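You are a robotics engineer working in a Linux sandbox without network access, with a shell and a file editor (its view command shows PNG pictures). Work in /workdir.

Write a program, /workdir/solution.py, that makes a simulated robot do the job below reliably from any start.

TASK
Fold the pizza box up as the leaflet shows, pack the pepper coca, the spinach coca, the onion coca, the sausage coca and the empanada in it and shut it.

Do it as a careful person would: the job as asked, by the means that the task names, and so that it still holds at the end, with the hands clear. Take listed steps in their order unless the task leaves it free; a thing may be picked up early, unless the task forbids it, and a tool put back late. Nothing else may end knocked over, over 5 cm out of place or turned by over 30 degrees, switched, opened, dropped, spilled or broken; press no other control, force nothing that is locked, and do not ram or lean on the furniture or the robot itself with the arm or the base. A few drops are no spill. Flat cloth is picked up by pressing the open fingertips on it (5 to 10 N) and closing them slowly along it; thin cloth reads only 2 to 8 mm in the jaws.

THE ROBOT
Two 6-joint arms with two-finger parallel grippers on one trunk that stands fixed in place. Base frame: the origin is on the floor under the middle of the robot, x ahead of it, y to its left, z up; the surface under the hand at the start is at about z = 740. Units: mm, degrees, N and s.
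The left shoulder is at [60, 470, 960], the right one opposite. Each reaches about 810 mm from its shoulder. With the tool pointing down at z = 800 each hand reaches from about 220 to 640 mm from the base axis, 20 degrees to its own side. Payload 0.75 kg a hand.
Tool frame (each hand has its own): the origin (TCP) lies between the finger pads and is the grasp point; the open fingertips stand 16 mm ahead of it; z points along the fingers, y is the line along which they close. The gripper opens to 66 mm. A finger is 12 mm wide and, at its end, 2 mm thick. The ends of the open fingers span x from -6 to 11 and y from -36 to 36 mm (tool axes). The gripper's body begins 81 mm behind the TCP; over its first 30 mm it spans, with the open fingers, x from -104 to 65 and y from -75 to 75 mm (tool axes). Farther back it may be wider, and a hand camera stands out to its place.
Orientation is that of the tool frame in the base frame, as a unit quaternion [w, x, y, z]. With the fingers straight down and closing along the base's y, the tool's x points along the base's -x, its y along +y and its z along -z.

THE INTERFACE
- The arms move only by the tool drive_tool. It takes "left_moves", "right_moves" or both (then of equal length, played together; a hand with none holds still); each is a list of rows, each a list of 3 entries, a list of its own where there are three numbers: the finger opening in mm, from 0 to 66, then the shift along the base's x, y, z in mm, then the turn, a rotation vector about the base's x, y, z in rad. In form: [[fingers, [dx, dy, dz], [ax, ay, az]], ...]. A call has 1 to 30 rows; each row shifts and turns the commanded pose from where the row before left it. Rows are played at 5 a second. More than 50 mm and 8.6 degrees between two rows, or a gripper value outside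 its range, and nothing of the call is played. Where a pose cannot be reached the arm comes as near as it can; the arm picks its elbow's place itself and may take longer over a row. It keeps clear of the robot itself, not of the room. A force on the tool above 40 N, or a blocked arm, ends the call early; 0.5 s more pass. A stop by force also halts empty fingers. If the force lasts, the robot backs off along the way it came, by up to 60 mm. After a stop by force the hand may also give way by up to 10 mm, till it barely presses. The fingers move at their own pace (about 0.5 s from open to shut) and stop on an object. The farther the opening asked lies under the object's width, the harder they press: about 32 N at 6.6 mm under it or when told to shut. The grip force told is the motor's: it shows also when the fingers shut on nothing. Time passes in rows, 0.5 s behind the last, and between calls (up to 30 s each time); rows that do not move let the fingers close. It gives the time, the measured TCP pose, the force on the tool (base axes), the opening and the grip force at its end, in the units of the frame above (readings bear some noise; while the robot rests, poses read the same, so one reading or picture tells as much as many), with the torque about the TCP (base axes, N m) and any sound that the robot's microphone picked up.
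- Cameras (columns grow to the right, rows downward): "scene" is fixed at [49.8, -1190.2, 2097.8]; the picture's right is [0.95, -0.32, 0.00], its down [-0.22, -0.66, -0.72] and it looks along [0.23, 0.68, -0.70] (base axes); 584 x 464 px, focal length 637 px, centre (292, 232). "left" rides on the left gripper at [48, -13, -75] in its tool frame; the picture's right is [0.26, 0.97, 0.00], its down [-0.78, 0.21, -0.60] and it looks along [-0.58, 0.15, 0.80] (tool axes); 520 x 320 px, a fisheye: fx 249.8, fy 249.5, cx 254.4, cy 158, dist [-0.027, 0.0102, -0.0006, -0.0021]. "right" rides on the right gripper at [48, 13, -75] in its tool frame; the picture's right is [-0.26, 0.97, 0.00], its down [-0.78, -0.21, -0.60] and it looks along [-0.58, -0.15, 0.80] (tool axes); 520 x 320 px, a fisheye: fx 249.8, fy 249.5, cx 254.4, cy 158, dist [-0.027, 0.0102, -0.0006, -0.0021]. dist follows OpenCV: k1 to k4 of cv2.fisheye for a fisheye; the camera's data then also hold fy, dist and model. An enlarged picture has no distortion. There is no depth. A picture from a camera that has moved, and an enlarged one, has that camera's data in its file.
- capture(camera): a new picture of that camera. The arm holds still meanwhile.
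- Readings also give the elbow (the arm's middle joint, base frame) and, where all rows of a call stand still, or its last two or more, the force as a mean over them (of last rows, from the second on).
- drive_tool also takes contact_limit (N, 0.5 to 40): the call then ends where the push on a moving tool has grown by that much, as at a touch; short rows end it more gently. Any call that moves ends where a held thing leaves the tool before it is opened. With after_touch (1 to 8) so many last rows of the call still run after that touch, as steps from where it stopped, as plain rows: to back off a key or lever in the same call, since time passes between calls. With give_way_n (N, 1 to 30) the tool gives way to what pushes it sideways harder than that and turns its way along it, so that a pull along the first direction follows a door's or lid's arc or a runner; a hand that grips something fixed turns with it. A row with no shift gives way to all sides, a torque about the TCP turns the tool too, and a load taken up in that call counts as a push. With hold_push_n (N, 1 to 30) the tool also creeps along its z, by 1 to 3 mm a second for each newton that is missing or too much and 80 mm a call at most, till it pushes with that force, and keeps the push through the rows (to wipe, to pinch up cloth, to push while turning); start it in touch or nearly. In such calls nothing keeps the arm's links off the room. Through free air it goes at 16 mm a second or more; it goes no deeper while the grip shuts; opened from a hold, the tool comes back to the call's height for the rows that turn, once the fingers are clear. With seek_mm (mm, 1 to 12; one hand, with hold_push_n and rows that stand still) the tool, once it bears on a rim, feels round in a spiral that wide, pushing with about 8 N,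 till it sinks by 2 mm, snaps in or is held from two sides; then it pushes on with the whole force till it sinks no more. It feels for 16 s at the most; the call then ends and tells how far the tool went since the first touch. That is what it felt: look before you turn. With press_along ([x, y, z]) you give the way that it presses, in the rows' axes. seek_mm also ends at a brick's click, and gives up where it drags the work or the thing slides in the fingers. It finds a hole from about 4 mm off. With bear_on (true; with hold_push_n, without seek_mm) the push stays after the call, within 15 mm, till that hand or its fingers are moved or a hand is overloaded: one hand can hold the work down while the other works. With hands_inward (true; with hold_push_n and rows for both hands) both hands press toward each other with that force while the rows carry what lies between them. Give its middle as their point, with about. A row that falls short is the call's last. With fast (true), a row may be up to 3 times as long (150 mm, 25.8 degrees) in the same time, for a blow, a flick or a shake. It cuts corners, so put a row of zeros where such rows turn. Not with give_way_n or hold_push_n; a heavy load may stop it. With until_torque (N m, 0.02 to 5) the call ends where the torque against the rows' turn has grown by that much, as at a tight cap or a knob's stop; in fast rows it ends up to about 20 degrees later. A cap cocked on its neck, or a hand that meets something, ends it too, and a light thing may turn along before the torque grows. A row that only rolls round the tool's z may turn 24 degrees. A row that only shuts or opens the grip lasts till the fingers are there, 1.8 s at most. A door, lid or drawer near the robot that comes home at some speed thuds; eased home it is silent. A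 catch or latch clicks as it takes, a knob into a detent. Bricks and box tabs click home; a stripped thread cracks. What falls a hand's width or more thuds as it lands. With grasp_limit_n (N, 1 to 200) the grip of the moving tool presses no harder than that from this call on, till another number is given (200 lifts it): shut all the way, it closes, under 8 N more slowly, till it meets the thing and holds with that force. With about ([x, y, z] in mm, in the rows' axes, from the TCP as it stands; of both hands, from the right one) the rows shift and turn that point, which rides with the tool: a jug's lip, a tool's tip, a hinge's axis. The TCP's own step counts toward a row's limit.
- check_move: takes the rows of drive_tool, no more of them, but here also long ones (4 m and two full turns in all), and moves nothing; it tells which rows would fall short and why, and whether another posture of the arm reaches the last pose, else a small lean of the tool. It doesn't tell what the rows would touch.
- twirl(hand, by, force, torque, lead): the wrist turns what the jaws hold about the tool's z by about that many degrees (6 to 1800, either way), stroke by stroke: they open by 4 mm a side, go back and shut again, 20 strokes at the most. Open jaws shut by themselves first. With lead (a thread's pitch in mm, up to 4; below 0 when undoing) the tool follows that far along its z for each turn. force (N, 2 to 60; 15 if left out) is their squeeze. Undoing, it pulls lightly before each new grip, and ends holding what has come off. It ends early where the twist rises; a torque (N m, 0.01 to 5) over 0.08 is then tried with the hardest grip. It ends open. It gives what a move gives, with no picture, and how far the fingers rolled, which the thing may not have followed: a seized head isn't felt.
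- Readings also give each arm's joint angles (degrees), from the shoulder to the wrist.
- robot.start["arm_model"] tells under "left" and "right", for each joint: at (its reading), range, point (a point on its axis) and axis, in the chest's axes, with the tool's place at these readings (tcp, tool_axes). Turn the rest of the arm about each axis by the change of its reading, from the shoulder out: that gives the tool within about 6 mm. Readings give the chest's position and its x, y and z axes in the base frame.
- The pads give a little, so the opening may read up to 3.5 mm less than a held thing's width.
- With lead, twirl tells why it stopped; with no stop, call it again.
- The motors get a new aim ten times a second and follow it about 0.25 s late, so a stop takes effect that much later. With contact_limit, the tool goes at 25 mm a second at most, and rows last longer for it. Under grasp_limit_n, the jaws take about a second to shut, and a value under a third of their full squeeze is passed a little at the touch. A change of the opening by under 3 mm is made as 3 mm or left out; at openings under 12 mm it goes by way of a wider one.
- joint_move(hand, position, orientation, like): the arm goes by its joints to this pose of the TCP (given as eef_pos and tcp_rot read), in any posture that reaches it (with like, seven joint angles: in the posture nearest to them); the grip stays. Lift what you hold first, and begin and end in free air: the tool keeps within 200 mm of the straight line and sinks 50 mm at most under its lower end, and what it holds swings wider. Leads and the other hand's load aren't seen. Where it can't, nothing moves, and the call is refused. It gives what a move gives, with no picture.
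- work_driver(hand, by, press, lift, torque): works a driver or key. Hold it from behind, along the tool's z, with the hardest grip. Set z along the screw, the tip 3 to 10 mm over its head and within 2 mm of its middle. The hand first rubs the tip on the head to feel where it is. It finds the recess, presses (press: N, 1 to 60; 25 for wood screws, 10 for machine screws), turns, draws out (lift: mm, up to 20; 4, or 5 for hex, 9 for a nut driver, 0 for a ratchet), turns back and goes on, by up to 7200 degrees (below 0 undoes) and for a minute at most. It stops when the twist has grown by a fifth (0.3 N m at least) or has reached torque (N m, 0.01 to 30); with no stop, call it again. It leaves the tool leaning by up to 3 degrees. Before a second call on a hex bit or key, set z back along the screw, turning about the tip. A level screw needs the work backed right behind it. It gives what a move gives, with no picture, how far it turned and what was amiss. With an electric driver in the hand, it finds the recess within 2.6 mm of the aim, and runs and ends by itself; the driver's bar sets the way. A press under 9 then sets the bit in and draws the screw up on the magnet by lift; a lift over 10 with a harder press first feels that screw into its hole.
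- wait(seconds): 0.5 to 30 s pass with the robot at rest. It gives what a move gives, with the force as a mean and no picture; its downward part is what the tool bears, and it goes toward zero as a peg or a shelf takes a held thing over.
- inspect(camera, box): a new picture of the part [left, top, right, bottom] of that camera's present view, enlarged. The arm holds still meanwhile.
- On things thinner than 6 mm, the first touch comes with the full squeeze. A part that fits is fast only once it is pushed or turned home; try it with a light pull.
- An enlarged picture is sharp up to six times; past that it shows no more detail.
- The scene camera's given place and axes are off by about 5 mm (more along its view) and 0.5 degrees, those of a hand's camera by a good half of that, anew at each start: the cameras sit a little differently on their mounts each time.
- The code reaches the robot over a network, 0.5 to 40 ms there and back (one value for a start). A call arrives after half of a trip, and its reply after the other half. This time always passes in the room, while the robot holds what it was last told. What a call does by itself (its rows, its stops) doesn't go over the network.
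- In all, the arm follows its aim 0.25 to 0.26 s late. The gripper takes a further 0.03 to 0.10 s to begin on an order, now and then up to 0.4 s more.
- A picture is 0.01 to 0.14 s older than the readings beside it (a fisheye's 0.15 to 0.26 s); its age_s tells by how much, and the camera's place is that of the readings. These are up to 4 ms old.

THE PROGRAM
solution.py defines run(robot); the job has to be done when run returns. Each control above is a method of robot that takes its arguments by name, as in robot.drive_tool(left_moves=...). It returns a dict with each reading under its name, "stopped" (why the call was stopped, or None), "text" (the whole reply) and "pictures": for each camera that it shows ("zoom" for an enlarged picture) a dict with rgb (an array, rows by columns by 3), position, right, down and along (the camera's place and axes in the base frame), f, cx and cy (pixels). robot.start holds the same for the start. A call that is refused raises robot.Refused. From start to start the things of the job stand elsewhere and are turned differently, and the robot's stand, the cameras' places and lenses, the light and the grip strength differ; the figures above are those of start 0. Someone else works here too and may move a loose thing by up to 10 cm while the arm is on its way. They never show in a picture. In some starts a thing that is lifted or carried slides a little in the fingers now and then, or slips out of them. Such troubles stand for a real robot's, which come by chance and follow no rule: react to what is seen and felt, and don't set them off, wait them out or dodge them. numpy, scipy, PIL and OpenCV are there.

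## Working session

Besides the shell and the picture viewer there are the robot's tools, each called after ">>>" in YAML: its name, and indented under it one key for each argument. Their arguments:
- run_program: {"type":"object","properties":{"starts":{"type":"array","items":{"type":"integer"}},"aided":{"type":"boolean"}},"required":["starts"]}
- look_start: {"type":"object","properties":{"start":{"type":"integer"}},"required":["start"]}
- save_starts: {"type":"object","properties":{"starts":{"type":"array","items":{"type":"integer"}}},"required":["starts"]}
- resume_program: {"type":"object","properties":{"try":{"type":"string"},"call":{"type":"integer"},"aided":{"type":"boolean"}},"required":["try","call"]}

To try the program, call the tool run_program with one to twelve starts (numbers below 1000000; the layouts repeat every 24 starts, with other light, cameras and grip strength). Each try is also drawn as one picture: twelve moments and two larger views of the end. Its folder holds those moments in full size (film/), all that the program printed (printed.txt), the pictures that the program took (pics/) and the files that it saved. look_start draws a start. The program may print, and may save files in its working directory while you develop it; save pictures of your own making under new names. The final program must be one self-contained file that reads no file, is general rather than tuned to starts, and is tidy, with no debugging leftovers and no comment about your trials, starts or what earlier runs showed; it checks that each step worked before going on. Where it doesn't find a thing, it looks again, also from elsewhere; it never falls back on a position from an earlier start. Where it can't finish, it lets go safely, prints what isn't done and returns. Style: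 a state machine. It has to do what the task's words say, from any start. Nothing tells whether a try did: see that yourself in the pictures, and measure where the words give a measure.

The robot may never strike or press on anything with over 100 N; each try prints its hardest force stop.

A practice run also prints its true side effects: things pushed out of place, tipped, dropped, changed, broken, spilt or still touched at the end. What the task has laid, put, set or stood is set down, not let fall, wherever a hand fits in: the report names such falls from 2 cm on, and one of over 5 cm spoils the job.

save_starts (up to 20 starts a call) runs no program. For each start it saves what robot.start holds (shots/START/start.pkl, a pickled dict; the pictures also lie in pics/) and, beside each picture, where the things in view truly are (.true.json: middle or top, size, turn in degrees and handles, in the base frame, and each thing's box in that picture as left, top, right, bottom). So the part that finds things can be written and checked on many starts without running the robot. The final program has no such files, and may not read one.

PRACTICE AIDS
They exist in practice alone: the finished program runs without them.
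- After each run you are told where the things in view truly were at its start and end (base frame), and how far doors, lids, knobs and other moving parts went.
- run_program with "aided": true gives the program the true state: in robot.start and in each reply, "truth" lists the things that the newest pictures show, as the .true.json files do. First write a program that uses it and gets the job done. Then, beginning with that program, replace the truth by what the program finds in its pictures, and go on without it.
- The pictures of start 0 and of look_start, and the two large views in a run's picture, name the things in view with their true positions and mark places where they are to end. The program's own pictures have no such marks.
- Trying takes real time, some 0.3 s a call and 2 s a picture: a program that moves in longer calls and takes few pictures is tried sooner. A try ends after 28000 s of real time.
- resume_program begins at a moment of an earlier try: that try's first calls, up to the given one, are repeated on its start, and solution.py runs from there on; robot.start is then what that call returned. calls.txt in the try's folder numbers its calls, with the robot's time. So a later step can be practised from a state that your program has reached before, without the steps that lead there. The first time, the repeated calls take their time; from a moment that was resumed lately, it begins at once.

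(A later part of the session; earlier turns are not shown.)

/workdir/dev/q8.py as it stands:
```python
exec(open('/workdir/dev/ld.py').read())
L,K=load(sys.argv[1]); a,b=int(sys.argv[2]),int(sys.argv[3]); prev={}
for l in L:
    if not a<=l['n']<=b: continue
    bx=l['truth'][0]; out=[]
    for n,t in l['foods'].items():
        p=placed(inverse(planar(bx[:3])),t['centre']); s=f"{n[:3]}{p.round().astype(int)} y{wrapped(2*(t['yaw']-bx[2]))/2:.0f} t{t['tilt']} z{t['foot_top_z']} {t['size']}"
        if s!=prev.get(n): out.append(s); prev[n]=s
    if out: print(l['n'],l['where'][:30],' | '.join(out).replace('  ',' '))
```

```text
truly, at the end (base frame, mm): pizza box middle [324.0, 113.0, 741.0], turned -179.0 degrees; pizza box inside top [324.0, 111.0, 743.0], turned -179.0 degrees; serving board middle [398.0, 516.0, 745.0], turned 168.0 degrees; serving board middle [413.0, -378.0, 745.0], turned -47.0 degrees; pizza box wall top middle [323.0, 201.0, 793.0], turned to 80.8 degrees (shut 90.0, open 0.0); pizza box front wall middle [323.0, 205.0, 767.0], turned to 89.5 degrees (shut 90.0, open 0.0); pizza box inner wall middle [323.0, 197.0, 769.0], turned to 98.3 degrees (shut 90.0, open 0.0); pizza box lid middle [324.0, 106.0, 789.0], turned to 94.4 degrees (shut 90.0, open 0.0); pizza box right side middle [223.0, 111.0, 767.0], turned to 90.8 degrees (shut 90.0, open 0.0); pizza box right lid wing middle [231.0, 107.0, 769.0], turned to 100.1 degrees (shut 90.0, open 0.0); pizza box left side middle [425.0, 114.0, 767.0], turned to 91.5 degrees (shut 90.0, open 0.0)
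truly, parts that move: pizza box right back ear turns from 90 (shut) to 0 (open) degrees: 0 at the start, -69.1 to 161.9 on the way, 90.6 at the end; pizza box right lid wing turns from 90 (shut) to 0 (open) degrees: 0 at the start, 0 to 167.3 on the way, 100.1 at the end; pizza box back wall turns from 90 (shut) to 0 (open) degrees: -0 at the start, -4 to 90.7 on the way, 87.8 at the end; pizza box lid turns from 90 (shut) to 0 (open) degrees: 0 at the start, -1.5 to 94.4 on the way, 94.4 at the end; pizza box right side turns from 90 (shut) to 0 (open) degrees: 0 at the start, 0 to 157.9 on the way, 90.8 at the end; pizza box right front ear turns from 90 (shut) to 0 (open) degrees: -0 at the start, -69.1 to 163.6 on the way, 89.6 at the end; pizza box lid flap turns from 90 (shut) to 0 (open) degrees: 0 at the start, 0 to 113.5 on the way, 85.4 at the end; pizza box wall top turns from 90 (shut) to 0 (open) degrees: -0 at the start, -0.3 to 98 on the way, 80.8 at the end

start 50: the program ran to its end; ended at 1938 s after 795 calls; force stops 1, the hardest at 43 N; side effects: none; picture: runs/088_start50/film.png
truly, at the start (base frame, mm): pizza box middle [450.0, 30.0, 741.0], turned 180.0 degrees; pepper coca middle [576.0, 453.0, 760.0], turned -165.0 degrees; pizza box inside top [450.0, 29.0, 743.0], turned 180.0 degrees; spinach coca middle [605.0, 374.0, 760.0], turned -166.0 degrees; onion coca middle [635.0, 294.0, 760.0], turned -156.0 degrees; sausage coca middle [347.0, -463.0, 760.0], turned 78.0 degrees; empanada middle [264.0, -445.0, 760.0], turned 81.0 degrees; pizza box inner wall middle [451.0, 205.0, 741.0], turned to -0.0 degrees (shut 90.0, open 0.0); pizza box right back ear middle [322.0, -86.0, 741.0], turned to 0.0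 degrees (shut 90.0, open 0.0); pizza box wall top middle [451.0, 177.0, 741.0], turned to -0.0 degrees (shut 90.0, open 0.0); pizza box front wall middle [450.0, 148.0, 741.0], turned to -0.0 degrees (shut 90.0, open 0.0); pizza box right lid wing middle [332.0, -202.0, 741.0], turned to 0.0 degrees (shut 90.0, open 0.0); pizza box right front ear middle [323.0, 148.0, 741.0], turned to -0.0 degrees (shut 90.0, open 0.0); pizza box back wall middle [449.0, -87.0, 741.0], turned to -0.0 degrees (shut 90.0, open 0.0); pizza box right side middle [323.0, 31.0, 741.0], turned to 0.0 degrees (shut 90.0, open 0.0); pizza box lid middle [449.0, -199.0, 741.0], turned to 0.0 degrees (shut 90.0, open 0.0)
truly, at the end (base frame, mm): pizza box inside top [381.0, 15.0, 743.0], turned -174.0 degrees; serving board middle [305.0, -454.0, 745.0], turned 78.0 degrees; pizza box wall top middle [372.0, 105.0, 793.0], turned to 83.0 degrees (shut 90.0, open 0.0); serving board middle [605.0, 374.0, 745.0], turned -160.0 degrees; pizza box front wall middle [372.0, 108.0, 767.0], turned to 89.5 degrees (shut 90.0, open 0.0); pizza box lid flap middle [373.0, 96.0, 765.0], turned to 85.4 degrees (shut 90.0, open 0.0)
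truly, parts that move: pizza box inner wall turns from 90 (shut) to 0 (open) degrees: -0 at the start, -0.1 to 109.5 on the way, 96.1 at the end; pizza box right back ear turns from 90 (shut) to 0 (open) degrees: 0 at the start, -73.9 to 162.4 on the way, 92 at the end; pizza box wall top turns from 90 (shut) to 0 (open) degrees: -0 at the start, -0.1 to 97.1 on the way, 83 at the end; pizza box front wall turns from 90 (shut) to 0 (open) degrees: -0 at the start, -0.4 to 90.4 on the way, 89.5 at the end; pizza box right lid wing turns from 90 (shut) to 0 (open) degrees: 0 at the start, 0 to 165 on the way, 98.8 at the end; pizza box right front ear turns from 90 (shut) to 0 (open) degrees: -0 at the start, -73.9 to 163.1 on the way, 89.6 at the end; pizza box back wall turns from 90 (shut) to 0 (open) degrees: -0 at the start, -2.4 to 90.7 on the way, 87.8 at the end; pizza box right side turns from 90 (shut) to 0 (open) degrees: 0 at the start, 0 to 159.4 on the way, 91.5 at the end

start 51: the program ran to its end; ended at 2106 s after 845 calls; force stops 2, the hardest at 45 N; side effects: none; picture: runs/088_start51/film.png
truly, at the start (base frame, mm): pizza box middle [367.0, -36.0, 741.0], turned 176.0 degrees; pepper coca middle [501.0, 427.0, 760.0], turned 127.0 degrees; pizza box inside top [367.0, -38.0, 743.0], turned 176.0 degrees; spinach coca middle [438.0, 370.0, 760.0], turned 126.0 degrees; onion coca middle [375.0, 312.0, 760.0], turned 136.0 degrees; sausage coca middle [334.0, -503.0, 760.0], turned -132.0 degrees; empanada middle [397.0, -560.0, 760.0], turned -129.0 degrees; pizza box inner wall middle [381.0, 138.0, 741.0], turned to -0.0 degrees (shut 90.0, open 0.0); pizza box wall top middle [379.0, 109.0, 741.0], turned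 to -0.0 degrees (shut 90.0, open 0.0); pizza box front wall middle [376.0, 80.0, 741.0], turned to -0.0 degrees (shut 90.0, open 0.0); pizza box back wall middle [358.0, -153.0, 741.0], turned to -0.0 degrees (shut 90.0, open 0.0); pizza box lid middle [350.0, -265.0, 741.0], turned to 0.0 degrees (shut 90.0, open 0.0); pizza box right front ear middle [250.0, 90.0, 741.0], turned to -0.0 degrees (shut 90.0, open 0.0); pizza box left lid wing middle [466.0, -277.0, 741.0], turned to 0.0 degrees (shut 90.0, open 0.0); pizza box left back ear middle [485.0, -163.0, 741.0], turned to 0.0 degrees (shut 90.0, open 0.0); pizza box left front ear middle [503.0, 71.0, 741.0], turned to -0.0 degrees (shut 90.0, open 0.0)
truly, at the end (base frame, mm): pizza box middle [398.0, 16.0, 741.0], turned -180.0 degrees; pizza box inside top [398.0, 14.0, 743.0], turned -180.0 degrees; serving board middle [365.0, -531.0, 745.0], turned -132.0 degrees; serving board middle [438.0, 370.0, 745.0], turned 132.0 degrees; pizza box wall top middle [398.0, 105.0, 793.0], turned to 83.9 degrees (shut 90.0, open 0.0); pizza box front wall middle [398.0, 108.0, 767.0], turned to 89.5 degrees (shut 90.0, open 0.0); pizza box inner wall middle [398.0, 101.0, 768.0], turned to 95.2 degrees (shut 90.0, open 0.0); pizza box lid flap middle [398.0, 96.0, 765.0], turned to 85.3 degrees (shut 90.0, open 0.0)
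truly, parts that move: pizza box inner wall turns from 90 (shut) to 0 (open) degrees: -0 at the start, -0 to 108.3 on the way, 95.2 at the end; pizza box wall top turns from 90 (shut) to 0 (open) degrees: -0 at the start, -0.6 to 97.6 on the way, 83.9 at the end; pizza box front wall turns from 90 (shut) to 0 (open) degrees: -0 at the start, -0.6 to 90.5 on the way, 89.5 at the end; pizza box back wall turns from 90 (shut) to 0 (open) degrees: -0 at the start, -1.5 to 90.7 on the way, 87.7 at the end; pizza box lid turns from 90 (shut) to 0 (open) degrees: 0 at the start, -1.4 to 94.5 on the way, 94.5 at the end; pizza box right front ear turns from 90 (shut) to 0 (open) degrees: -0 at the start, -75 to 164.4 on the way, 89.6 at the end; pizza box left lid wing turns from 90 (shut) to 0 (open) degrees: 0 at the start, 0 to 164.5 on the way, 97.5 at the end; pizza box left back ear turns from 90 (shut) to 0 (open) degrees: 0 at the start, -77.7 to 164.4 on the way, 89.6 at the end

start 55: the program ran to its end; ended at 2015 s after 827 calls; force stops 3, the hardest at 41 N; side effects: none; picture: runs/088_start55/film.png
truly, at the start (base frame, mm): pizza box middle [412.0, 125.0, 741.0], turned 153.0 degrees; pepper coca middle [497.0, 596.0, 760.0], turned 166.0 degrees; pizza box inside top [411.0, 123.0, 743.0], turned 153.0 degrees; spinach coca middle [484.0, 512.0, 760.0], turned 165.0 degrees; onion coca middle [470.0, 428.0, 760.0], turned 175.0 degrees; sausage coca middle [701.0, -368.0, 760.0], turned 54.0 degrees; empanada middle [633.0, -318.0, 760.0], turned 57.0 degrees; pizza box right front ear middle [353.0, 288.0, 741.0], turned to -0.0 degrees (shut 90.0, open 0.0); pizza box right side middle [299.0, 183.0, 741.0], turned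 to 0.0 degrees (shut 90.0, open 0.0); pizza box front wall middle [466.0, 229.0, 741.0], turned to -0.0 degrees (shut 90.0, open 0.0); pizza box wall top middle [479.0, 255.0, 741.0], turned to -0.0 degrees (shut 90.0, open 0.0); pizza box inner wall middle [492.0, 280.0, 741.0], turned to -0.0 degrees (shut 90.0, open 0.0); pizza box right back ear middle [246.0, 79.0, 741.0], turned to 0.0 degrees (shut 90.0, open 0.0); pizza box back wall middle [358.0, 21.0, 741.0], turned to -0.0 degrees (shut 90.0, open 0.0); pizza box left front ear middle [579.0, 171.0, 741.0], turned to -0.0 degrees (shut 90.0, open 0.0); pizza box left side middle [525.0, 67.0, 741.0], turned to 0.0 degrees (shut 90.0, open 0.0)
truly, at the end (base frame, mm): pizza box middle [371.0, -3.0, 741.0], turned -171.0 degrees; pepper coca middle [367.0, 24.0, 753.0], turned -81.0 degrees; pizza box inside top [371.0, -4.0, 743.0], turned -171.0 degrees; spinach coca middle [418.0, 33.0, 753.0], turned -171.0 degrees; onion coca middle [313.0, 16.0, 753.0], turned -171.0 degrees; sausage coca middle [342.0, -48.0, 753.0], turned -81.0 degrees; empanada middle [412.0, -37.0, 753.0], turned -81.0 degrees; serving board middle [484.0, 512.0, 745.0], turned 171.0 degrees; pizza box right lid wing middle [291.0, -93.0, 862.0], turned to 102.7 degrees (shut 90.0, open 0.0); pizza box lid middle [386.0, -98.0, 865.0], turned to 54.7 degrees (shut 90.0, open 0.0); pizza box wall top middle [358.0, 85.0, 793.0], turned to 82.4 degrees (shut 90.0, open 0.0); pizza box lid flap middle [378.0, -51.0, 946.0], turned to 76.5 degrees (shut 90.0, open 0.0); pizza box right back ear middle [312.0, -98.0, 766.0], turned to 95.6 degrees (shut 90.0, open 0.0); pizza box front wall middle [357.0, 88.0, 767.0], turned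 to 89.5 degrees (shut 90.0, open 0.0); pizza box back wall middle [387.0, -109.0, 762.0], turned to 52.8 degrees (shut 90.0, open 0.0); pizza box inner wall middle [358.0, 81.0, 768.0], turned to 96.7 degrees (shut 90.0, open 0.0)
truly, parts that move: pizza box right front ear turns from 90 (shut) to 0 (open) degrees: -0 at the start, -70.6 to 162.8 on the way, 90 at the end; pizza box right side turns from 90 (shut) to 0 (open) degrees: 0 at the start, 0 to 158.4 on the way, 91.4 at the end; pizza box front wall turns from 90 (shut) to 0 (open) degrees: -0 at the start, -0.1 to 90.6 on the way, 89.5 at the end; pizza box wall top turns from 90 (shut) to 0 (open) degrees: -0 at the start, -0.5 to 98.4 on the way, 82.4 at the end; pizza box inner wall turns from 90 (shut) to 0 (open) degrees: -0 at the start, -0 to 109.3 on the way, 96.7 at the end; pizza box right back ear turns from 90 (shut) to 0 (open) degrees: 0 at the start, -70.5 to 160.7 on the way, 95.6 at the end; pizza box back wall turns from 90 (shut) to 0 (open) degrees: -0 at the start, -3.2 to 90.7 on the way, 52.8 at the end; pizza box left front ear turns from 90 (shut) to 0 (open) degrees: -0 at the start, -75.5 to 163.6 on the way, 89.8 at the end
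Not done: shutting the lid (shutting the lid did not work in 6 tries).

start 56: the program ran to its end; ended at 73 s after 46 calls; force stops 0; side effects: none; picture: runs/088_start56/film.png
truly, at the start (base frame, mm): pizza box middle [334.0, -25.0, 741.0], turned 140.0 degrees; pepper coca middle [450.0, 453.0, 760.0], turned 177.0 degrees; pizza box inside top [333.0, -26.0, 743.0], turned 140.0 degrees; spinach coca middle [453.0, 368.0, 760.0], turned 176.0 degrees; onion coca middle [456.0, 283.0, 760.0], turned -174.0 degrees; sausage coca middle [292.0, -506.0, 760.0], turned -113.0 degrees; empanada middle [371.0, -539.0, 760.0], turned -110.0 degrees; pizza box right front ear middle [312.0, 147.0, 741.0], turned to -0.0 degrees (shut 90.0, open 0.0); pizza box inner wall middle [446.0, 109.0, 741.0], turned to -0.0 degrees (shut 90.0, open 0.0); pizza box wall top middle [428.0, 88.0, 741.0], turned to -0.0 degrees (shut 90.0, open 0.0); pizza box front wall middle [409.0, 65.0, 741.0], turned to -0.0 degrees (shut 90.0, open 0.0); pizza box right side middle [237.0, 57.0, 741.0], turned to 0.0 degrees (shut 90.0, open 0.0); serving board middle [453.0, 368.0, 745.0], turned -178.0 degrees; pizza box back wall middle [259.0, -114.0, 741.0], turned to -0.0 degrees (shut 90.0, open 0.0); pizza box left front ear middle [507.0, -16.0, 741.0], turned to -0.0 degrees (shut 90.0, open 0.0); pizza box left back ear middle [357.0, -196.0, 741.0], turned to 0.0 degrees (shut 90.0, open 0.0)
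truly, at the end (base frame, mm): pizza box middle [334.0, -25.0, 741.0], turned 140.0 degrees; pepper coca middle [450.0, 453.0, 760.0], turned 177.0 degrees; pizza box inside top [333.0, -26.0, 743.0], turned 140.0 degrees; spinach coca middle [453.0, 368.0, 760.0], turned 176.0 degrees; onion coca middle [456.0, 283.0, 760.0], turned -174.0 degrees; sausage coca middle [292.0, -506.0, 760.0], turned -113.0 degrees; empanada middle [371.0, -539.0, 760.0], turned -110.0 degrees; serving board middle [332.0, -523.0, 745.0], turned -113.0 degrees; pizza box left lid wing middle [275.0, -278.0, 741.0], turned to 0.0 degrees (shut 90.0, open 0.0); serving board middle [453.0, 368.0, 745.0], turned -178.0 degrees; pizza box lid flap middle [118.0, -283.0, 741.0], turned to 0.0 degrees (shut 90.0, open 0.0); pizza box left back ear middle [357.0, -196.0, 741.0], turned to 0.0 degrees (shut 90.0, open 0.0); pizza box lid middle [187.0, -200.0, 741.0], turned to -0.0 degrees (shut 90.0, open 0.0); pizza box right front ear middle [312.0, 147.0, 741.0], turned to -0.0 degrees (shut 90.0, open 0.0); pizza box back wall middle [259.0, -114.0, 741.0], turned to -0.0 degrees (shut 90.0, open 0.0); pizza box left side middle [432.0, -106.0, 741.0], turned to 0.0 degrees (shut 90.0, open 0.0)
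truly, parts that move: pizza box right front ear turns from 90 (shut) to 0 (open) degrees: -0 at the start, -0 to -0 on the way, -0 at the end; pizza box inner wall turns from 90 (shut) to 0 (open) degrees: -0 at the start, -0 to -0 on the way, -0 at the end; pizza box wall top turns from 90 (shut) to 0 (open) degrees: -0 at the start, -0 to -0 on the way, -0 at the end; pizza box front wall turns from 90 (shut) to 0 (open) degrees: -0 at the start, -0 to -0 on the way, -0 at the end; pizza box right side turns from 90 (shut) to 0 (open) degrees: 0 at the start, 0 to 0 on the way, 0 at the end; pizza box back wall turns from 90 (shut) to 0 (open) degrees: -0 at the start, -0 to -0 on the way, -0 at the end; pizza box left front ear turns from 90 (shut) to 0 (open) degrees: -0 at the start, -0 to -0 on the way, -0 at the end; pizza box left back ear turns from 90 (shut) to 0 (open) degrees: 0 at the start, 0 to 0 on the way, 0 at the end
Not done: finding the blank, the sides, the ears, the front, the wings, the flap, raising the lid, packing, shutting the lid (finding the blank did not work in 3 tries).

start 60: the program ran to its end; ended at 1618 s after 691 calls; force stops 3, the hardest at 40 N; side effects: none; picture: runs/088_start60/film.png
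truly, at the start (base frame, mm): pizza box middle [473.0, 5.0, 742.0], turned -166.0 degrees; pepper coca middle [532.0, 271.0, 760.0], turned 85.0 degrees; pizza box inside top [473.0, 3.0, 743.0], turned -166.0 degrees; spinach coca middle [447.0, 270.0, 760.0], turned 84.0 degrees; onion coca middle [362.0, 270.0, 760.0], turned 94.0 degrees; sausage coca middle [672.0, -395.0, 760.0], turned 176.0 degrees; empanada middle [666.0, -480.0, 760.0], turned 179.0 degrees; pizza box right front ear middle [321.0, 87.0, 742.0], turned to -0.0 degrees (shut 90.0, open 0.0); pizza box wall top middle [436.0, 146.0, 742.0], turned to 0.0 degrees (shut 90.0, open 0.0); pizza box front wall middle [444.0, 118.0, 742.0], turned to -0.0 degrees (shut 90.0, open 0.0); pizza box inner wall middle [429.0, 174.0, 741.0], turned to 0.0 degrees (shut 90.0, open 0.0); pizza box right side middle [350.0, -27.0, 741.0], turned to 0.0 degrees (shut 90.0, open 0.0); pizza box right back ear middle [379.0, -140.0, 741.0], turned to 0.0 degrees (shut 90.0, open 0.0); serving board middle [447.0, 271.0, 745.0], turned 90.0 degrees; pizza box right lid wing middle [418.0, -250.0, 741.0], turned to 0.0 degrees (shut 90.0, open 0.0); pizza box back wall middle [502.0, -109.0, 741.0], turned to 0.0 degrees (shut 90.0, open 0.0)
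truly, at the end (base frame, mm): pizza box inside top [403.0, 44.0, 743.0], turned -179.0 degrees; serving board middle [447.0, 276.0, 745.0], turned 92.0 degrees; pizza box wall top middle [402.0, 134.0, 793.0], turned to 83.0 degrees (shut 90.0, open 0.0); pizza box front wall middle [402.0, 137.0, 767.0], turned to 89.5 degrees (shut 90.0, open 0.0); pizza box inner wall middle [402.0, 130.0, 768.0], turned to 96.1 degrees (shut 90.0, open 0.0); pizza box lid flap middle [402.0, 126.0, 766.0], turned to 86.6 degrees (shut 90.0, open 0.0)
truly, parts that move: pizza box right front ear turns from 90 (shut) to 0 (open) degrees: -0 at the start, -71.3 to 162.7 on the way, 89.6 at the end; pizza box wall top turns from 90 (shut) to 0 (open) degrees: 0 at the start, -0.4 to 98.1 on the way, 83 at the end; pizza box front wall turns from 90 (shut) to 0 (open) degrees: -0 at the start, -1.1 to 90.5 on the way, 89.5 at the end; pizza box inner wall turns from 90 (shut) to 0 (open) degrees: 0 at the start, 0 to 108.7 on the way, 96.1 at the end; pizza box right side turns from 90 (shut) to 0 (open) degrees: 0 at the start, 0 to 158.6 on the way, 91.5 at the end; pizza box right back ear turns from 90 (shut) to 0 (open) degrees: 0 at the start, -71.3 to 161.8 on the way, 96.6 at the end; pizza box right lid wing turns from 90 (shut) to 0 (open) degrees: 0 at the start, 0 to 165 on the way, 98.9 at the end; pizza box back wall turns from 90 (shut) to 0 (open) degrees: 0 at the start, -0.8 to 90.7 on the way, 88.2 at the end

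start 62: the program ran to its end; ended at 1772 s after 724 calls; force stops 1, the hardest at 40 N; side effects: none; picture: runs/088_start62/film.png
truly, at the start (base frame, mm): pizza box middle [464.0, -63.0, 741.0], turned 12.0 degrees; pepper coca middle [549.0, 326.0, 760.0], turned -46.0 degrees; pizza box inside top [464.0, -62.0, 743.0], turned 12.0 degrees; spinach coca middle [605.0, 390.0, 760.0], turned -47.0 degrees; onion coca middle [660.0, 454.0, 760.0], turned -37.0 degrees; sausage coca middle [555.0, -469.0, 760.0], turned -70.0 degrees; empanada middle [635.0, -441.0, 760.0], turned -67.0 degrees; pizza box left side middle [340.0, -90.0, 741.0], turned to 0.0 degrees (shut 90.0, open 0.0); pizza box left front ear middle [365.0, -205.0, 741.0], turned to -0.0 degrees (shut 90.0, open 0.0); pizza box left back ear middle [315.0, 24.0, 741.0], turned to 0.0 degrees (shut 90.0, open 0.0); pizza box left lid wing middle [300.0, 139.0, 741.0], turned to 0.0 degrees (shut 90.0, open 0.0); pizza box front wall middle [489.0, -178.0, 741.0], turned to -0.0 degrees (shut 90.0, open 0.0); pizza box lid middle [415.0, 161.0, 741.0], turned to 0.0 degrees (shut 90.0, open 0.0); pizza box wall top middle [495.0, -206.0, 741.0], turned to -0.0 degrees (shut 90.0, open 0.0); pizza box lid flap middle [392.0, 266.0, 741.0], turned to 0.0 degrees (shut 90.0, open 0.0); pizza box back wall middle [439.0, 51.0, 741.0], turned to -0.0 degrees (shut 90.0, open 0.0)
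truly, at the end (base frame, mm): pizza box inside top [329.0, -23.0, 743.0], turned -7.0 degrees; pizza box wall top middle [317.0, -113.0, 793.0], turned to 81.2 degrees (shut 90.0, open 0.0); serving board middle [595.0, -455.0, 745.0], turned -71.0 degrees; pizza box front wall middle [317.0, -116.0, 767.0], turned to 89.5 degrees (shut 90.0, open 0.0); pizza box inner wall middle [318.0, -109.0, 768.0], turned to 97.9 degrees (shut 90.0, open 0.0); serving board middle [605.0, 390.0, 745.0], turned -41.0 degrees; pizza box back wall middle [340.0, 67.0, 767.0], turned to 87.9 degrees (shut 90.0, open 0.0)
truly, parts that move: pizza box left side turns from 90 (shut) to 0 (open) degrees: 0 at the start, 0 to 161 on the way, 91.3 at the end; pizza box left front ear turns from 90 (shut) to 0 (open) degrees: -0 at the start, -78.9 to 164.7 on the way, 89.6 at the end; pizza box left back ear turns from 90 (shut) to 0 (open) degrees: 0 at the start, -78.8 to 163.4 on the way, 92.8 at the end; pizza box left lid wing turns from 90 (shut) to 0 (open) degrees: 0 at the start, 0 to 172 on the way, 101.6 at the end; pizza box front wall turns from 90 (shut) to 0 (open) degrees: -0 at the start, -0 to 90 on the way, 89.5 at the end; pizza box lid turns from 90 (shut) to 0 (open) degrees: 0 at the start, -10.5 to 94.3 on the way, 94.3 at the end; pizza box wall top turns from 90 (shut) to 0 (open) degrees: -0 at the start, -0.5 to 97 on the way, 81.2 at the end; pizza box lid flap turns from 90 (shut) to 0 (open) degrees: 0 at the start, 0 to 114.1 on the way, 85.5 at the end

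start 67: the program ran to its end; ended at 1933 s after 737 calls; force stops 0; side effects: none; picture: runs/088_start67/film.png
truly, at the start (base frame, mm): pizza box middle [446.0, -45.0, 741.0], turned 168.0 degrees; pepper coca middle [555.0, 434.0, 760.0], turned -125.0 degrees; pizza box inside top [446.0, -47.0, 743.0], turned 168.0 degrees; spinach coca middle [628.0, 392.0, 760.0], turned -126.0 degrees; onion coca middle [702.0, 349.0, 760.0], turned -116.0 degrees; sausage coca middle [531.0, -569.0, 760.0], turned -54.0 degrees; empanada middle [600.0, -520.0, 760.0], turned -52.0 degrees; pizza box right back ear middle [298.0, -134.0, 741.0], turned to 0.0 degrees (shut 90.0, open 0.0); pizza box right front ear middle [346.0, 96.0, 741.0], turned to -0.0 degrees (shut 90.0, open 0.0); pizza box right lid wing middle [285.0, -249.0, 741.0], turned to 0.0 degrees (shut 90.0, open 0.0); pizza box back wall middle [423.0, -160.0, 741.0], turned to -0.0 degrees (shut 90.0, open 0.0); pizza box lid middle [400.0, -270.0, 741.0], turned to 0.0 degrees (shut 90.0, open 0.0); pizza box right side middle [322.0, -19.0, 741.0], turned to 0.0 degrees (shut 90.0, open 0.0); pizza box front wall middle [470.0, 70.0, 741.0], turned to -0.0 degrees (shut 90.0, open 0.0); pizza box wall top middle [476.0, 98.0, 741.0], turned to -0.0 degrees (shut 90.0, open 0.0); pizza box inner wall middle [482.0, 126.0, 741.0], turned to -0.0 degrees (shut 90.0, open 0.0)
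truly, at the end (base frame, mm): pizza box middle [393.0, 24.0, 741.0], turned -180.0 degrees; pizza box inside top [393.0, 22.0, 743.0], turned -180.0 degrees; serving board middle [565.0, -545.0, 745.0], turned -55.0 degrees; pizza box wall top middle [393.0, 112.0, 793.0], turned to 80.8 degrees (shut 90.0, open 0.0); pizza box front wall middle [393.0, 116.0, 767.0], turned to 89.5 degrees (shut 90.0, open 0.0); serving board middle [628.0, 392.0, 745.0], turned -120.0 degrees; pizza box inner wall middle [393.0, 108.0, 769.0], turned to 98.3 degrees (shut 90.0, open 0.0); pizza box lid flap middle [393.0, 104.0, 765.0], turned to 85.9 degrees (shut 90.0, open 0.0)
truly, parts that move: pizza box right back ear turns from 90 (shut) to 0 (open) degrees: 0 at the start, -78.2 to 162.5 on the way, 96.1 at the end; pizza box right front ear turns from 90 (shut) to 0 (open) degrees: -0 at the start, -78.2 to 162.1 on the way, 89.6 at the end; pizza box right lid wing turns from 90 (shut) to 0 (open) degrees: 0 at the start, 0 to 167.4 on the way, 100.4 at the end; pizza box back wall turns from 90 (shut) to 0 (open) degrees: -0 at the start, -3.6 to 90.7 on the way, 88.2 at the end; pizza box lid turns from 90 (shut) to 0 (open) degrees: 0 at the start, -1.4 to 94 on the way, 94 at the end; pizza box right side turns from 90 (shut) to 0 (open) degrees: 0 at the start, 0 to 160.5 on the way, 91.5 at the end; pizza box front wall turns from 90 (shut) to 0 (open) degrees: -0 at the start, -0 to 90.5 on the way, 89.5 at the end; pizza box wall top turns from 90 (shut) to 0 (open) degrees: -0 at the start, -0.1 to 97.9 on the way, 80.8 at the end

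start 71: the program ran to its end; ended at 1798 s after 716 calls; force stops 0; side effects: coca piece1 broken; picture: runs/088_start71/film.png
truly, at the start (base frame, mm): pizza box middle [289.0, 52.0, 741.0], turned -168.0 degrees; pepper coca middle [443.0, 367.0, 760.0], turned 31.0 degrees; pizza box inside top [289.0, 50.0, 743.0], turned -168.0 degrees; spinach coca middle [394.0, 436.0, 760.0], turned 29.0 degrees; onion coca middle [345.0, 505.0, 760.0], turned 39.0 degrees; sausage coca middle [385.0, -448.0, 760.0], turned 131.0 degrees; empanada middle [320.0, -503.0, 760.0], turned 134.0 degrees; pizza box left front ear middle [388.0, 194.0, 741.0], turned to -0.0 degrees (shut 90.0, open 0.0); pizza box wall top middle [258.0, 195.0, 741.0], turned to -0.0 degrees (shut 90.0, open 0.0); pizza box front wall middle [264.0, 166.0, 741.0], turned to -0.0 degrees (shut 90.0, open 0.0); pizza box inner wall middle [252.0, 222.0, 741.0], turned to -0.0 degrees (shut 90.0, open 0.0); pizza box left side middle [413.0, 79.0, 741.0], turned to 0.0 degrees (shut 90.0, open 0.0); pizza box back wall middle [314.0, -63.0, 741.0], turned to -0.0 degrees (shut 90.0, open 0.0); pizza box left back ear middle [438.0, -35.0, 741.0], turned to 0.0 degrees (shut 90.0, open 0.0); pizza box lid middle [338.0, -172.0, 741.0], turned to 0.0 degrees (shut 90.0, open 0.0); pizza box left lid wing middle [453.0, -151.0, 741.0], turned to 0.0 degrees (shut 90.0, open 0.0)
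truly, at the end (base frame, mm): pizza box middle [383.0, 45.0, 741.0], turned 173.0 degrees; pizza box inside top [383.0, 43.0, 743.0], turned 173.0 degrees; serving board middle [352.0, -475.0, 745.0], turned 131.0 degrees; serving board middle [394.0, 436.0, 745.0], turned 36.0 degrees; pizza box wall top middle [395.0, 133.0, 793.0], turned to 81.5 degrees (shut 90.0, open 0.0); pizza box front wall middle [395.0, 136.0, 767.0], turned to 89.5 degrees (shut 90.0, open 0.0); pizza box inner wall middle [394.0, 129.0, 768.0], turned to 97.6 degrees (shut 90.0, open 0.0)
truly, parts that move: pizza box left front ear turns from 90 (shut) to 0 (open) degrees: -0 at the start, -74.5 to 161.4 on the way, 89.6 at the end; pizza box wall top turns from 90 (shut) to 0 (open) degrees: -0 at the start, -0.2 to 98 on the way, 81.5 at the end; pizza box front wall turns from 90 (shut) to 0 (open) degrees: -0 at the start, -0.3 to 90.5 on the way, 89.5 at the end; pizza box inner wall turns from 90 (shut) to 0 (open) degrees: -0 at the start, -0 to 109.5 on the way, 97.6 at the end; pizza box left side turns from 90 (shut) to 0 (open) degrees: 0 at the start, 0 to 161.1 on the way, 90.6 at the end; pizza box back wall turns from 90 (shut) to 0 (open) degrees: -0 at the start, -3.7 to 90.7 on the way, 87.7 at the end; pizza box left back ear turns from 90 (shut) to 0 (open) degrees: 0 at the start, -74.9 to 161.5 on the way, 89.5 at the end; pizza box lid turns from 90 (shut) to 0 (open) degrees: 0 at the start, -1 to 94.5 on the way, 94.5 at the end
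```

```bash
cd /workdir; cp -r src dev/src_088; grep -H "STOP\|EXC\|STUCK\|2ND\|CRASH" runs/088*/say.txt | sed 's/  */ /g;s/runs\///;s/say.txt://;s/088_start//' | cut -c1-110; cat runs/088_start56/say.txt | cut -c1-150
```

```text
25/275 STOP roll:2036 row 30 (left): the held thing lef
25/276 STOP roll:2036 row 3 (left): the held thing left
25/695 STOP row 9 (left): at 46 N (the readi
25/735 STOP row 10 (left): at 46 N (the read
25/781 STOP row 9 (left): at 47 N (the readi
25/823 STOP row 10 (left): at 40 N (the read
25/862 STOP row 11 (left): at 46 N (the read
25/911 STUCK shutting the lid did not work in 6 tries
30/335 STOP row 1 (right): at 40 N (the read
42/282 STOP roll:2036 row 2 (left): the held thing left
50/370 STOP row 2 (right): at 43 N (the read
50/691 EXC the empanada is not in the fingers
50/705 STOP carry:2373 row 4 (right): the held thing lef
51/55 STOP row 2 (right): at 40 N (the read
51/799 STOP row 10 (left): at 45 N (the read
55/93 STOP row 2 (right): at 41 N (the read
55/421 STOP row 1 (right): at 40 N (the read
55/800 STOP row 12 (right): at 40 N (the rea
55/806 EXC the box is not where it was
55/812 EXC the box is not where it was
55/818 EXC the box is not where it was
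55/824 STUCK shutting the lid did not work in 6 tries
56/45 STUCK finding the blank did not work in 3 tries
60/70 STOP row 2 (left): at 40 N (the readi
60/273 STOP roll:2036 row 2 (left): the held thing left
60/294 STOP row 4 (right): at 40 N (the read
60/306 STOP row 4 (right): at 40 N (the read
60/640 EXC the box is not where it was
62/355 STOP row 2 (left): at 40 N (the readi
62/721 2ND RS:91>96(92) RFE:90>76(90)
67/55 STOP row 2 (right): the held thing lef
67/736 2ND LS:90>96(90) LFE:90>83(90) LBE:90>78(95)
71/666 EXC the box is not where it was
71/673 EXC the box is not where it was
15 NOFIT 4 survey:2499
15 NOFIT 5 survey:2499
15 NOFIT 7 survey:2499
15 NOFIT 8 survey:2499
15 NOFIT 1 survey:2499
15 NOFIT 2 survey:2499
15 survey>survey 748 -82 348  err[  54  -57 -152]
30 NOFIT 19 survey:2499
30 NOFIT 20 survey:2499
30 NOFIT 22 survey:2499
30 NOFIT 23 survey:2499
30 NOFIT 16 survey:2499
30 NOFIT 17 survey:2499
30 survey>survey 744 -98 352  err[  50  -73 -148]
45 NOFIT 34 survey:2499
45 NOFIT 37 survey:2499
45 NOFIT 38 survey:2499
45 NOFIT 31 survey:2499
45 survey>survey 721 -72 345  err[  27  -47 -155]
45 STUCK finding the blank did not work in 3 tries
46 give_up>None 721 -72 345  err[  27  -47 -155]
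46 end 01:01 real 162s cpu 47s sim 73s
```

```bash
cd /workdir && for s in 25 55; do echo "# $s"; sed 's/  */ /g;s/\[ /[/g' runs/088_start$s/say.txt | sed -n '/check_tray>shut/,$p' | cut -c1-150; done; cat dev/q7.py; python3 dev/q7.py 088_start71 | cut -c1-220
```

```text
# 25
649 check_tray>shut 380 23 174 err[0 -5 -1]
651 shut>shut 380 23 174 err[0 -5 -1]
663 shut>shut 401 97 172 err[2 -4 0]
695 STOP row 9 (left): at 46 N (the readi
699 recover>shut 412 90 170 BW=60~12(48) L=55~14(42) LF=62~10(68) RBE=90 LBE=90 err[2 -4 -1]
703 shut>shut 411 90 170 BW=49(48) L=40 LF=68 err[1 -4 -1]
735 STOP row 10 (left): at 46 N (the read
739 recover>shut 419 82 169 BW=60~12(48) L=55~14(42) LF=62~10(68) err[0 -4 -1]
749 shut>shut 419 81 169 BW=48 L=43 LF=73~5(68) err[0 -5 -1]
781 STOP row 9 (left): at 47 N (the readi
785 recover>shut 426 73 168 BW=60~12(48) L=55~14(44) LF=62~10(68) LW=100(97) err[0 -5 -1]
791 shut>shut 426 72 168 BW=51(48) L=41~2(44) LF=62~10(68) err[0 -6 -1]
823 STOP row 10 (left): at 40 N (the read
827 recover>shut 435 66 167 BW=60~12(48) L=55~14(44) LF=62~10(68) LW=99(96) err[-1 -4 -1]
830 shut>shut 436 65 167 BW=48 L=43(44) LF=62~10(68) LW=99(96) err[0 -5 -1]
862 STOP row 11 (left): at 46 N (the read
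866 recover>shut 448 59 165 BW=60~12(49) L=55~14(45) LF=62~10(70) LW=99(96) err[0 -5 -1]
869 shut>shut 448 58 165 BW=49 L=45 LF=62~10(70) LW=99(96) err[0 -6 -1]
911 shut>shut 451 62 165 BW=53(51) L=50 LF=74~2 LW=97(96) err[0 -6 -1]
911 STUCK shutting the lid did not work in 6 tries
912 give_up>None 451 62 165 err[0 -6 -1]
912 end 01:57 real 3552s cpu 113s sim 2052s
# 55
712 check_tray>shut 354 -19 188 err[-2 6 1]
714 shut>shut 354 -20 188 err[-2 5 1]
754 shut>shut 348 -14 188 BW=51(48) L=42(44) LF=75(77) RBE=90 LBE=89 err[1 5 1]
792 shut>shut 347 -12 187 L=54 err[0 6 1]
800 STOP row 12 (right): at 40 N (the rea
804 recover>shut 370 4 190 BW=53(70) L=55 err[-1 7 1]
806 NOFIT 806 look:1314<sight<take
806 EXC the box is not where it was
810 recover>shut 370 4 190 err[-1 7 1]
812 NOFIT 812 look:1314<sight<take
812 EXC the box is not where it was
816 recover>shut 363 3 189 err[-8 6 0]
818 NOFIT 818 look:1314<sight<take
818 EXC the box is not where it was
824 recover>shut 370 4 190 err[-1 7 1]
824 STUCK shutting the lid did not work in 6 tries
827 give_up>None 370 4 190 RBE=90~2(96) err[-1 7 1]
827 end 01:56 real 3591s cpu 104s sim 2015s
"foods in the box frame at the last time seen; grips"
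exec(open('/workdir/dev/ld.py').read())
for r in sys.argv[1:]:
    L,K=load(r); last={}
    for l in L:
        b=l['truth'][0]
        for n,t in l['foods'].items(): last[n]=(l['n'],placed(inverse(planar(b[:3])),t['centre']),wrapped(2*(t['yaw']-b[2]))/2,t)
    print(r,'; '.join(f"{n[:3]} {k} {p.round().astype(int)} {y:.0f}" for n,(k,p,y,t) in last.items()))
    G=[(l['n'],l['where'].split('<')[:2],a,l['r'][a+'_width'],l['r'][a+'_grip_force']) for l in L if 'time' in l['r'] for a in ('left','right') if l['foods'] and 30<l['r'][a+'_width']<60 and l['r'][a+'_grip_force']>1 and l['n']>L[-1]['n']-160]
    print(' '.join(f"{g[0]}:{g[3]:.0f}/{g[4]:.1f}" for g in G))
print(t)
088_start71 pep 716 [  1 -28  13] 89; spi 716 [-50 -27   9] -1; oni 716 [ 55 -30  13] 0; sau 716 [36 44 13] -90; emp 716 [-35  38  13] -90
561:41/2.6 562:41/2.4 563:41/1.9 564:41/2.0 565:41/2.6 567:41/2.3 568:41/2.0 569:41/2.2 570:41/1.8 583:41/2.1 584:41/2.4 585:41/2.6 586:41/2.3 587:41/2.3 589:41/2.2 590:41/1.9 591:41/2.0 592:41/2.6 606:41/1.3 607:41/1.6 
{'name': 'empanada', 'centre': [413.0, 3.0, 753.0], 'size': [56.0, 46.0, 20.0], 'yaw': -97.0, 'tilt': 0, 'foot_top_z': [743.0, 763.0]}
```

```bash
cd /workdir && python3 dev/q8.py 088_start71 575 716 2>&1 | sed 's/\[56.0, 46.0, 20.0\]//g' | cut -c1-200; sed 's/  */ /g;s/\[ /[/g' runs/088_start71/say.txt | tail -22 | cut -c1-150
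```

```text
575 picture:1305<look_for_foods<pa pep[ 0 -28 13] y-89 t0 z[743.0, 763.0]  | spi[-60 -29 13] y0 t0 z[743.0, 763.0]  | oni[ 94 -454  20] y46 t0 z[750.0, 770.0]  | sau[-62 487 20] y-42 t0 z[750.0, 770.0
583 take:2345 oni[ 95 -453  20] y45 t0 z[750.0, 770.0] 
585 carry:2373 oni[ 93 -452  67] y45 t1 z[797.0, 817.0] 
586 bring_over:2367<carry oni[ 72 -151  82] y62 t3 z[811.0, 833.0] 
587 bring_over:2367<carry oni[ 60 -31 79] y0 t3 z[807.0, 831.0] 
589 bring_over:2367<lower oni[ 59 -24 82] y0 t1 z[812.0, 832.0] 
590 lower:2396 oni[ 60 -27 44] y0 t0 z[774.0, 794.0] 
591 lower:2397 oni[ 62 -28 17] y0 t1 z[746.0, 767.0] 
592 lower:2401 oni[ 55 -30 16] y1 t1 z[745.0, 767.0] 
593 let_go:2411 oni[ 55 -30 13] y1 t0 z[743.0, 763.0] 
606 take:2345 sau[-60 487 20] y-42 t0 z[750.0, 770.0] 
608 carry:2373 sau[-59 488 66] y-42 t0 z[796.0, 817.0] 
609 bring_over:2367<carry sau[ 31 44 119] y-89 t0 z[849.0, 870.0] 
610 bring_over:2367<carry sau[31 44 79] y-89 t0 z[809.0, 829.0] 
612 bring_over:2367<lower sau[37 47 78] y-90 t1 z[808.0, 829.0] 
613 lower:2396 sau[36 42 50] y-90 t0 z[779.0, 800.0] 
614 lower:2397 sau[37 44 16] y-90 t1 z[745.0, 766.0] 
615 let_go:2411 sau[37 44 13] y-90 t0 z[743.0, 763.0] 
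626 take:2345 emp[ -1 553 20] y-39 t0 z[750.0, 770.0] 
628 carry:2373 emp[ -1 553 65] y-39 t0 z[795.0, 815.0] 
629 bring_over:2367<carry emp[-13 263 160] y7 t2 z[889.0, 911.0] 
630 bring_over:2367<carry emp[-35 42 78] y-90 t3 z[807.0, 830.0] 
632 bring_over:2367<lower emp[-35 38 88] y-90 t0 z[818.0, 838.0] 
633 lower:2396 emp[-33 41 42] y-90 t0 z[771.0, 792.0] 
634 lower:2397 emp[-35 37 20] y-90 t1 z[750.0, 771.0] 
635 let_go:2411 emp[-34 38 13] y-90 t0 z[743.0, 763.0] 
682 take:2134 pep[ 1 -29 13] y-89 t0 z[743.0, 763.0]  | spi[-60 -29 13] y1 t0 z[743.0, 763.0]  | sau[36 44 13] y-90 t0 z[743.0, 763.0]  | emp[-34 37 13] y-90 t0 z[743.0, 763.0] 
683 fly:1287<fly sau[37 44 13] y-90 t0 z[743.0, 763.0] 
686  spi[-60 -30 13] y1 t0 z[743.0, 763.0]  | sau[36 44 13] y-90 t0 z[743.0, 763.0] 
688 take:2171 pep[ 0 -28 13] y-89 t0 z[743.0, 763.0]  | spi[-60 -29 13] y0 t0 z[743.0, 763.0]  | oni[ 55 -30 13] y0 t0 z[743.0, 763.0]  | emp[-35 38 13] y-90 t0 z[743.0, 763.0] 
689 take:2173 pep[ 1 -29 13] y-90 t0 z[743.0, 763.0]  | oni[ 55 -31 13] y0 t0 z[743.0, 763.0]  | emp[-35 37 13] y-90 t0 z[743.0, 763.0] 
691 hover:1528<take pep[ 0 -28 13] y-90 t0 z[743.0, 763.0]  | oni[ 55 -30 13] y0 t0 z[743.0, 763.0]  | emp[-35 38 13] y-90 t0 z[743.0, 763.0] 
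692 take:2177 emp[-34 38 13] y-90 t0 z[743.0, 763.0] 
699  sau[37 44 13] y-90 t0 z[743.0, 763.0] 
701  pep[ 2 -29 13] y-89 t0 z[743.0, 763.0]  | oni[ 56 -29 13] y1 t0 z[743.0, 763.0] 
702  pep[ 1 -29 13] y-89 t0 z[743.0, 763.0]  | spi[-60 -30 13] y1 t0 z[743.0, 763.0]  | oni[ 55 -30 13] y1 t0 z[743.0, 763.0]  | sau[36 44 13] y-90 t0 z[743.0, 763.0]  | emp[-35 37 13] y-90 t0 z[743.0
703  pep[ 0 -28 13] y-89 t0 z[743.0, 763.0]  | spi[-60 -29 13] y1 t0 z[743.0, 763.0]  | sau[36 45 13] y-90 t0 z[743.0, 763.0]  | emp[-35 38 13] y-90 t0 z[743.0, 763.0] 
704  spi[-60 -29 13] y0 t0 z[743.0, 763.0]  | sau[36 44 13] y-90 t0 z[743.0, 763.0] 
705  spi[-60 -29 13] y1 t0 z[743.0, 763.0]  | sau[37 44 13] y-90 t0 z[743.0, 763.0]  | emp[-34 38 13] y-90 t0 z[743.0, 763.0] 
707  pep[ 0 -28 13] y-90 t0 z[743.0, 763.0]  | spi[-60 -29 13] y0 t0 z[743.0, 763.0]  | oni[ 55 -31 13] y0 t0 z[743.0, 763.0] 
709  pep[ -1 -28 13] y-90 t0 z[743.0, 763.0]  | spi[-59 -27  7] y-1 t4 z[735.0, 759.0]  | oni[ 54 -30 13] y0 t0 z[743.0, 763.0]  | sau[36 44 13] y-90 t0 z[743.0, 763.0]  | emp[-35 38 13] y-90 t0 z[743
710 wait:1275 pep[ 1 -28 13] y89 t0 z[743.0, 763.0]  | spi[-50 -27  9] y-1 t2 z[738.0, 761.0]  | oni[ 55 -30 13] y0 t0 z[743.0, 763.0] 
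535 pack>pack 378 42 173 err[-5 -1 0]
554 pack>pack 378 42 173 err[-5 -1 0]
575 pack>pack 378 43 173 err[-5 0 0]
597 pack>pack 378 42 173 err[-5 -1 0]
619 pack>pack 378 42 173 err[-5 -1 0]
638 NOFIT 638 look:1314<inspect<perform
642 pack>pack 379 42 173 err[-4 -1 0]
642 pack>find_foods 379 42 173 err[-4 -1 0]
660 find_foods>pack 379 42 173 err[-4 -1 0]
660 pack>check_tray 379 42 173 err[-4 -1 0]
662 check_tray>shut 379 42 173 err[-4 -1 0]
664 shut>shut 380 42 173 L=-1
666 NOFIT 666 look:1314<sight<take
666 EXC the box is not where it was
671 recover>shut 379 43 173 err[-4 0 0]
673 NOFIT 673 look:1314<sight<take
673 EXC the box is not where it was
677 recover>shut 379 43 173 err[-4 0 0]
715 shut>shut 378 45 173 BW=87 L=93 LF=85 RBE=90 LBE=90 err[-5 0 0]
715 shut>finish 378 45 173 err[-5 0 0]
716 finish>None 378 45 173 err[-5 0 0]
716 end 01:48 real 3104s cpu 87s sim 1798s
```

```bash
cd /workdir && python3 dev/tr.py 088_start25 664 698 BW,L,LF,RW,LW | cut -c1-230
```

```text
666 hover:1528 t1616 box 399 101 172 |l [1 -85 66] miss[0 0 0] ff[0 0 0] F[0 -1 3] w45 G0
667 take:2134 t1618 box 399 101 172 |l [1 -89 56] miss[-1 4 2] ff[0 0 -8] F[2 -1 16] w45 G0
669 hover:1528 t1625 box 399 101 172 L=-1 RW=98 LF=61 LW=100 |r [-1 306 38] miss[0 0 0] ff[0 0 0] F[3 3 4] w45 G0
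670 hover:1530 t1626 box 399 101 172 L=-1 RW=98 LF=61 LW=100 |r [-2 301 40] miss[0 0 0] ff[0 0 0] F[-5 -3 -5] w45 G0
671 t1632 box 399 101 172 BW=91 L=58 LF=61 LW=100
672 t1633 box 399 101 172 BW=91 L=63 LF=61 LW=100 |r [0 17 93] miss[0 -3 9] ff[0 -2 -1] F[2 7 4] w45 G0
673 take:2171 t1636 box 400 101 172 BW=91 L=64 RW=98 LF=61 LW=99
674 take:2173 t1640 box 400 101 172 BW=91 L=64 RW=98 LF=61 LW=99
676 hover:1528 t1641 box 400 101 172 BW=91 L=64 RW=98 LF=61 LW=99
677 hover:1530 t1642 box 400 101 172 BW=91 L=64 RW=98 LF=61 LW=99
678 take:2177 t1644 box 400 101 172 BW=91 L=67 RW=98 LF=61 LW=99 |l [1 -54 113] miss[-1 1 -1] ff[0 0 -1] F[-1 0 3] w66 G0
679 t1647 box 400 101 172 BW=91 L=67 LF=61 LW=99 |r [1 125 33] miss[0 0 0] ff[0 0 0] F[3 4 2] w45 G0
680 hover:1528 t1648 box 400 101 172 BW=91 L=67 LF=61 LW=99 |r [1 104 38] miss[0 0 0] ff[0 0 0] F[3 5 4] w45 G0
681 t1649 box 400 101 172 BW=91 L=67 LF=61 LW=99 |r [0 97 37] miss[0 0 1] ff[0 0 0] F[2 6 3] w45 G0
682 t1650 box 400 102 172 BW=91 L=69 LF=65 |l [0 -56 106] miss[0 2 0] ff[0 0 -2] F[-1 0 4] w66 G0 |r [-2 96 38] miss[2 1 0] ff[0 0 0] F[-1 4 2] w45 G0
683 t1651 box 400 102 172 BW=91 L=69 LF=70 |l [0 -55 104] miss[0 3 1] ff[0 1 -2] F[4 -3 2] w66 G0 |r [-3 96 38] miss[3 1 1] ff[0 -1 0] F[1 4 3] w45 G0
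684 t1651 box 400 102 172 BW=91 L=69 LF=78 |l [0 -53 101] miss[0 1 -1] ff[0 1 -2] F[-1 -1 3] w66 G0 |r [-3 96 37] miss[3 1 1] ff[0 -1 0] F[0 4 2] w45 G0
685 t1652 box 400 102 172 BW=90 L=70 LF=87 LW=99 |l [1 -50 97] miss[-1 0 1] ff[0 2 -2] F[5 -6 2] w66 G0 |r [-2 96 37] miss[2 1 1] ff[0 -2 0] F[1 5 3] w45 G0
686 t1653 box 400 102 172 BW=91 L=71 LF=94 LW=99 |l [1 -48 94] miss[-1 0 1] ff[0 2 -2] F[4 -7 2] w66 G0 |r [-2 96 37] miss[2 1 1] ff[0 -2 0] F[0 6 2] w45 G0
687 t1654 box 399 103 172 BW=90 L=71 LF=101 LW=99 |l [1 -46 93] miss[-1 0 1] ff[0 3 -2] F[4 -7 3] w66 G0 |r [-2 96 37] miss[2 1 1] ff[0 -3 0] F[2 7 3] w45 G0
688 t1654 box 399 103 172 BW=90 L=71 LF=108 LW=99 |l [2 -44 92] miss[-2 0 1] ff[0 3 -2] F[4 -6 3] w66 G0 |r [-3 96 37] miss[3 2 1] ff[0 -3 0] F[1 7 3] w45 G0
689 t1655 box 399 103 172 BW=90 L=71 LF=114 LW=99 |l [2 -41 93] miss[-2 -1 0] ff[0 4 -2] F[3 -7 2] w66 G0 |r [-3 95 38] miss[3 2 0] ff[0 -4 0] F[0 7 2] w45 G0
690 t1656 box 399 103 172 BW=91 L=71 LF=118 LW=99 |l [3 -39 85] miss[-3 -5 -1] ff[0 4 -2] F[-1 -4 4] w66 G0 |r [-3 95 38] miss[3 2 0] ff[0 -4 0] F[1 7 2] w45 G0
691 t1657 box 399 104 172 BW=91 L=72 RW=98 LF=117 |l [4 -39 78] miss[-4 -6 -2] ff[0 4 -2] F[-2 -3 3] w66 G1 |r [-2 95 37] miss[2 3 1] ff[0 -4 0] F[0 6 3] w45 G0
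692 t1658 box 399 104 172 BW=91 L=73 RW=98 LF=120 |l [4 -38 73] miss[-4 -8 -4] ff[0 3 -2] F[-1 -3 6] w66 G0 |r [-2 95 37] miss[2 3 1] ff[0 -3 0] F[2 8 2] w45 G0
693 t1660 box 401 109 172 BW=84 L=62 LF=68 LW=99 |r [0 95 36] miss[0 2 2] ff[0 0 0] F[1 3 1] w45 G0
694 t1661 box 406 104 171 BW=83 L=62 LF=71 LW=99
695 t1663 box 411 96 170 /15 BW=86 L=76 LF=72
696 let_go:2467 t1664 box 412 96 170 /12 BW=85 L=74 LF=72 |r [-18 110 27] miss[-2 2 0] ff[0 0 0] F[2 2 1] w45 G0
697 let_go:2468 t1666 box 410 94 171 BW=77 L=57 RW=97 LF=68 LW=98 |r [-17 152 66] miss[0 0 0] ff[0 0 0] F[-3 -5 -6] w45 G0
```

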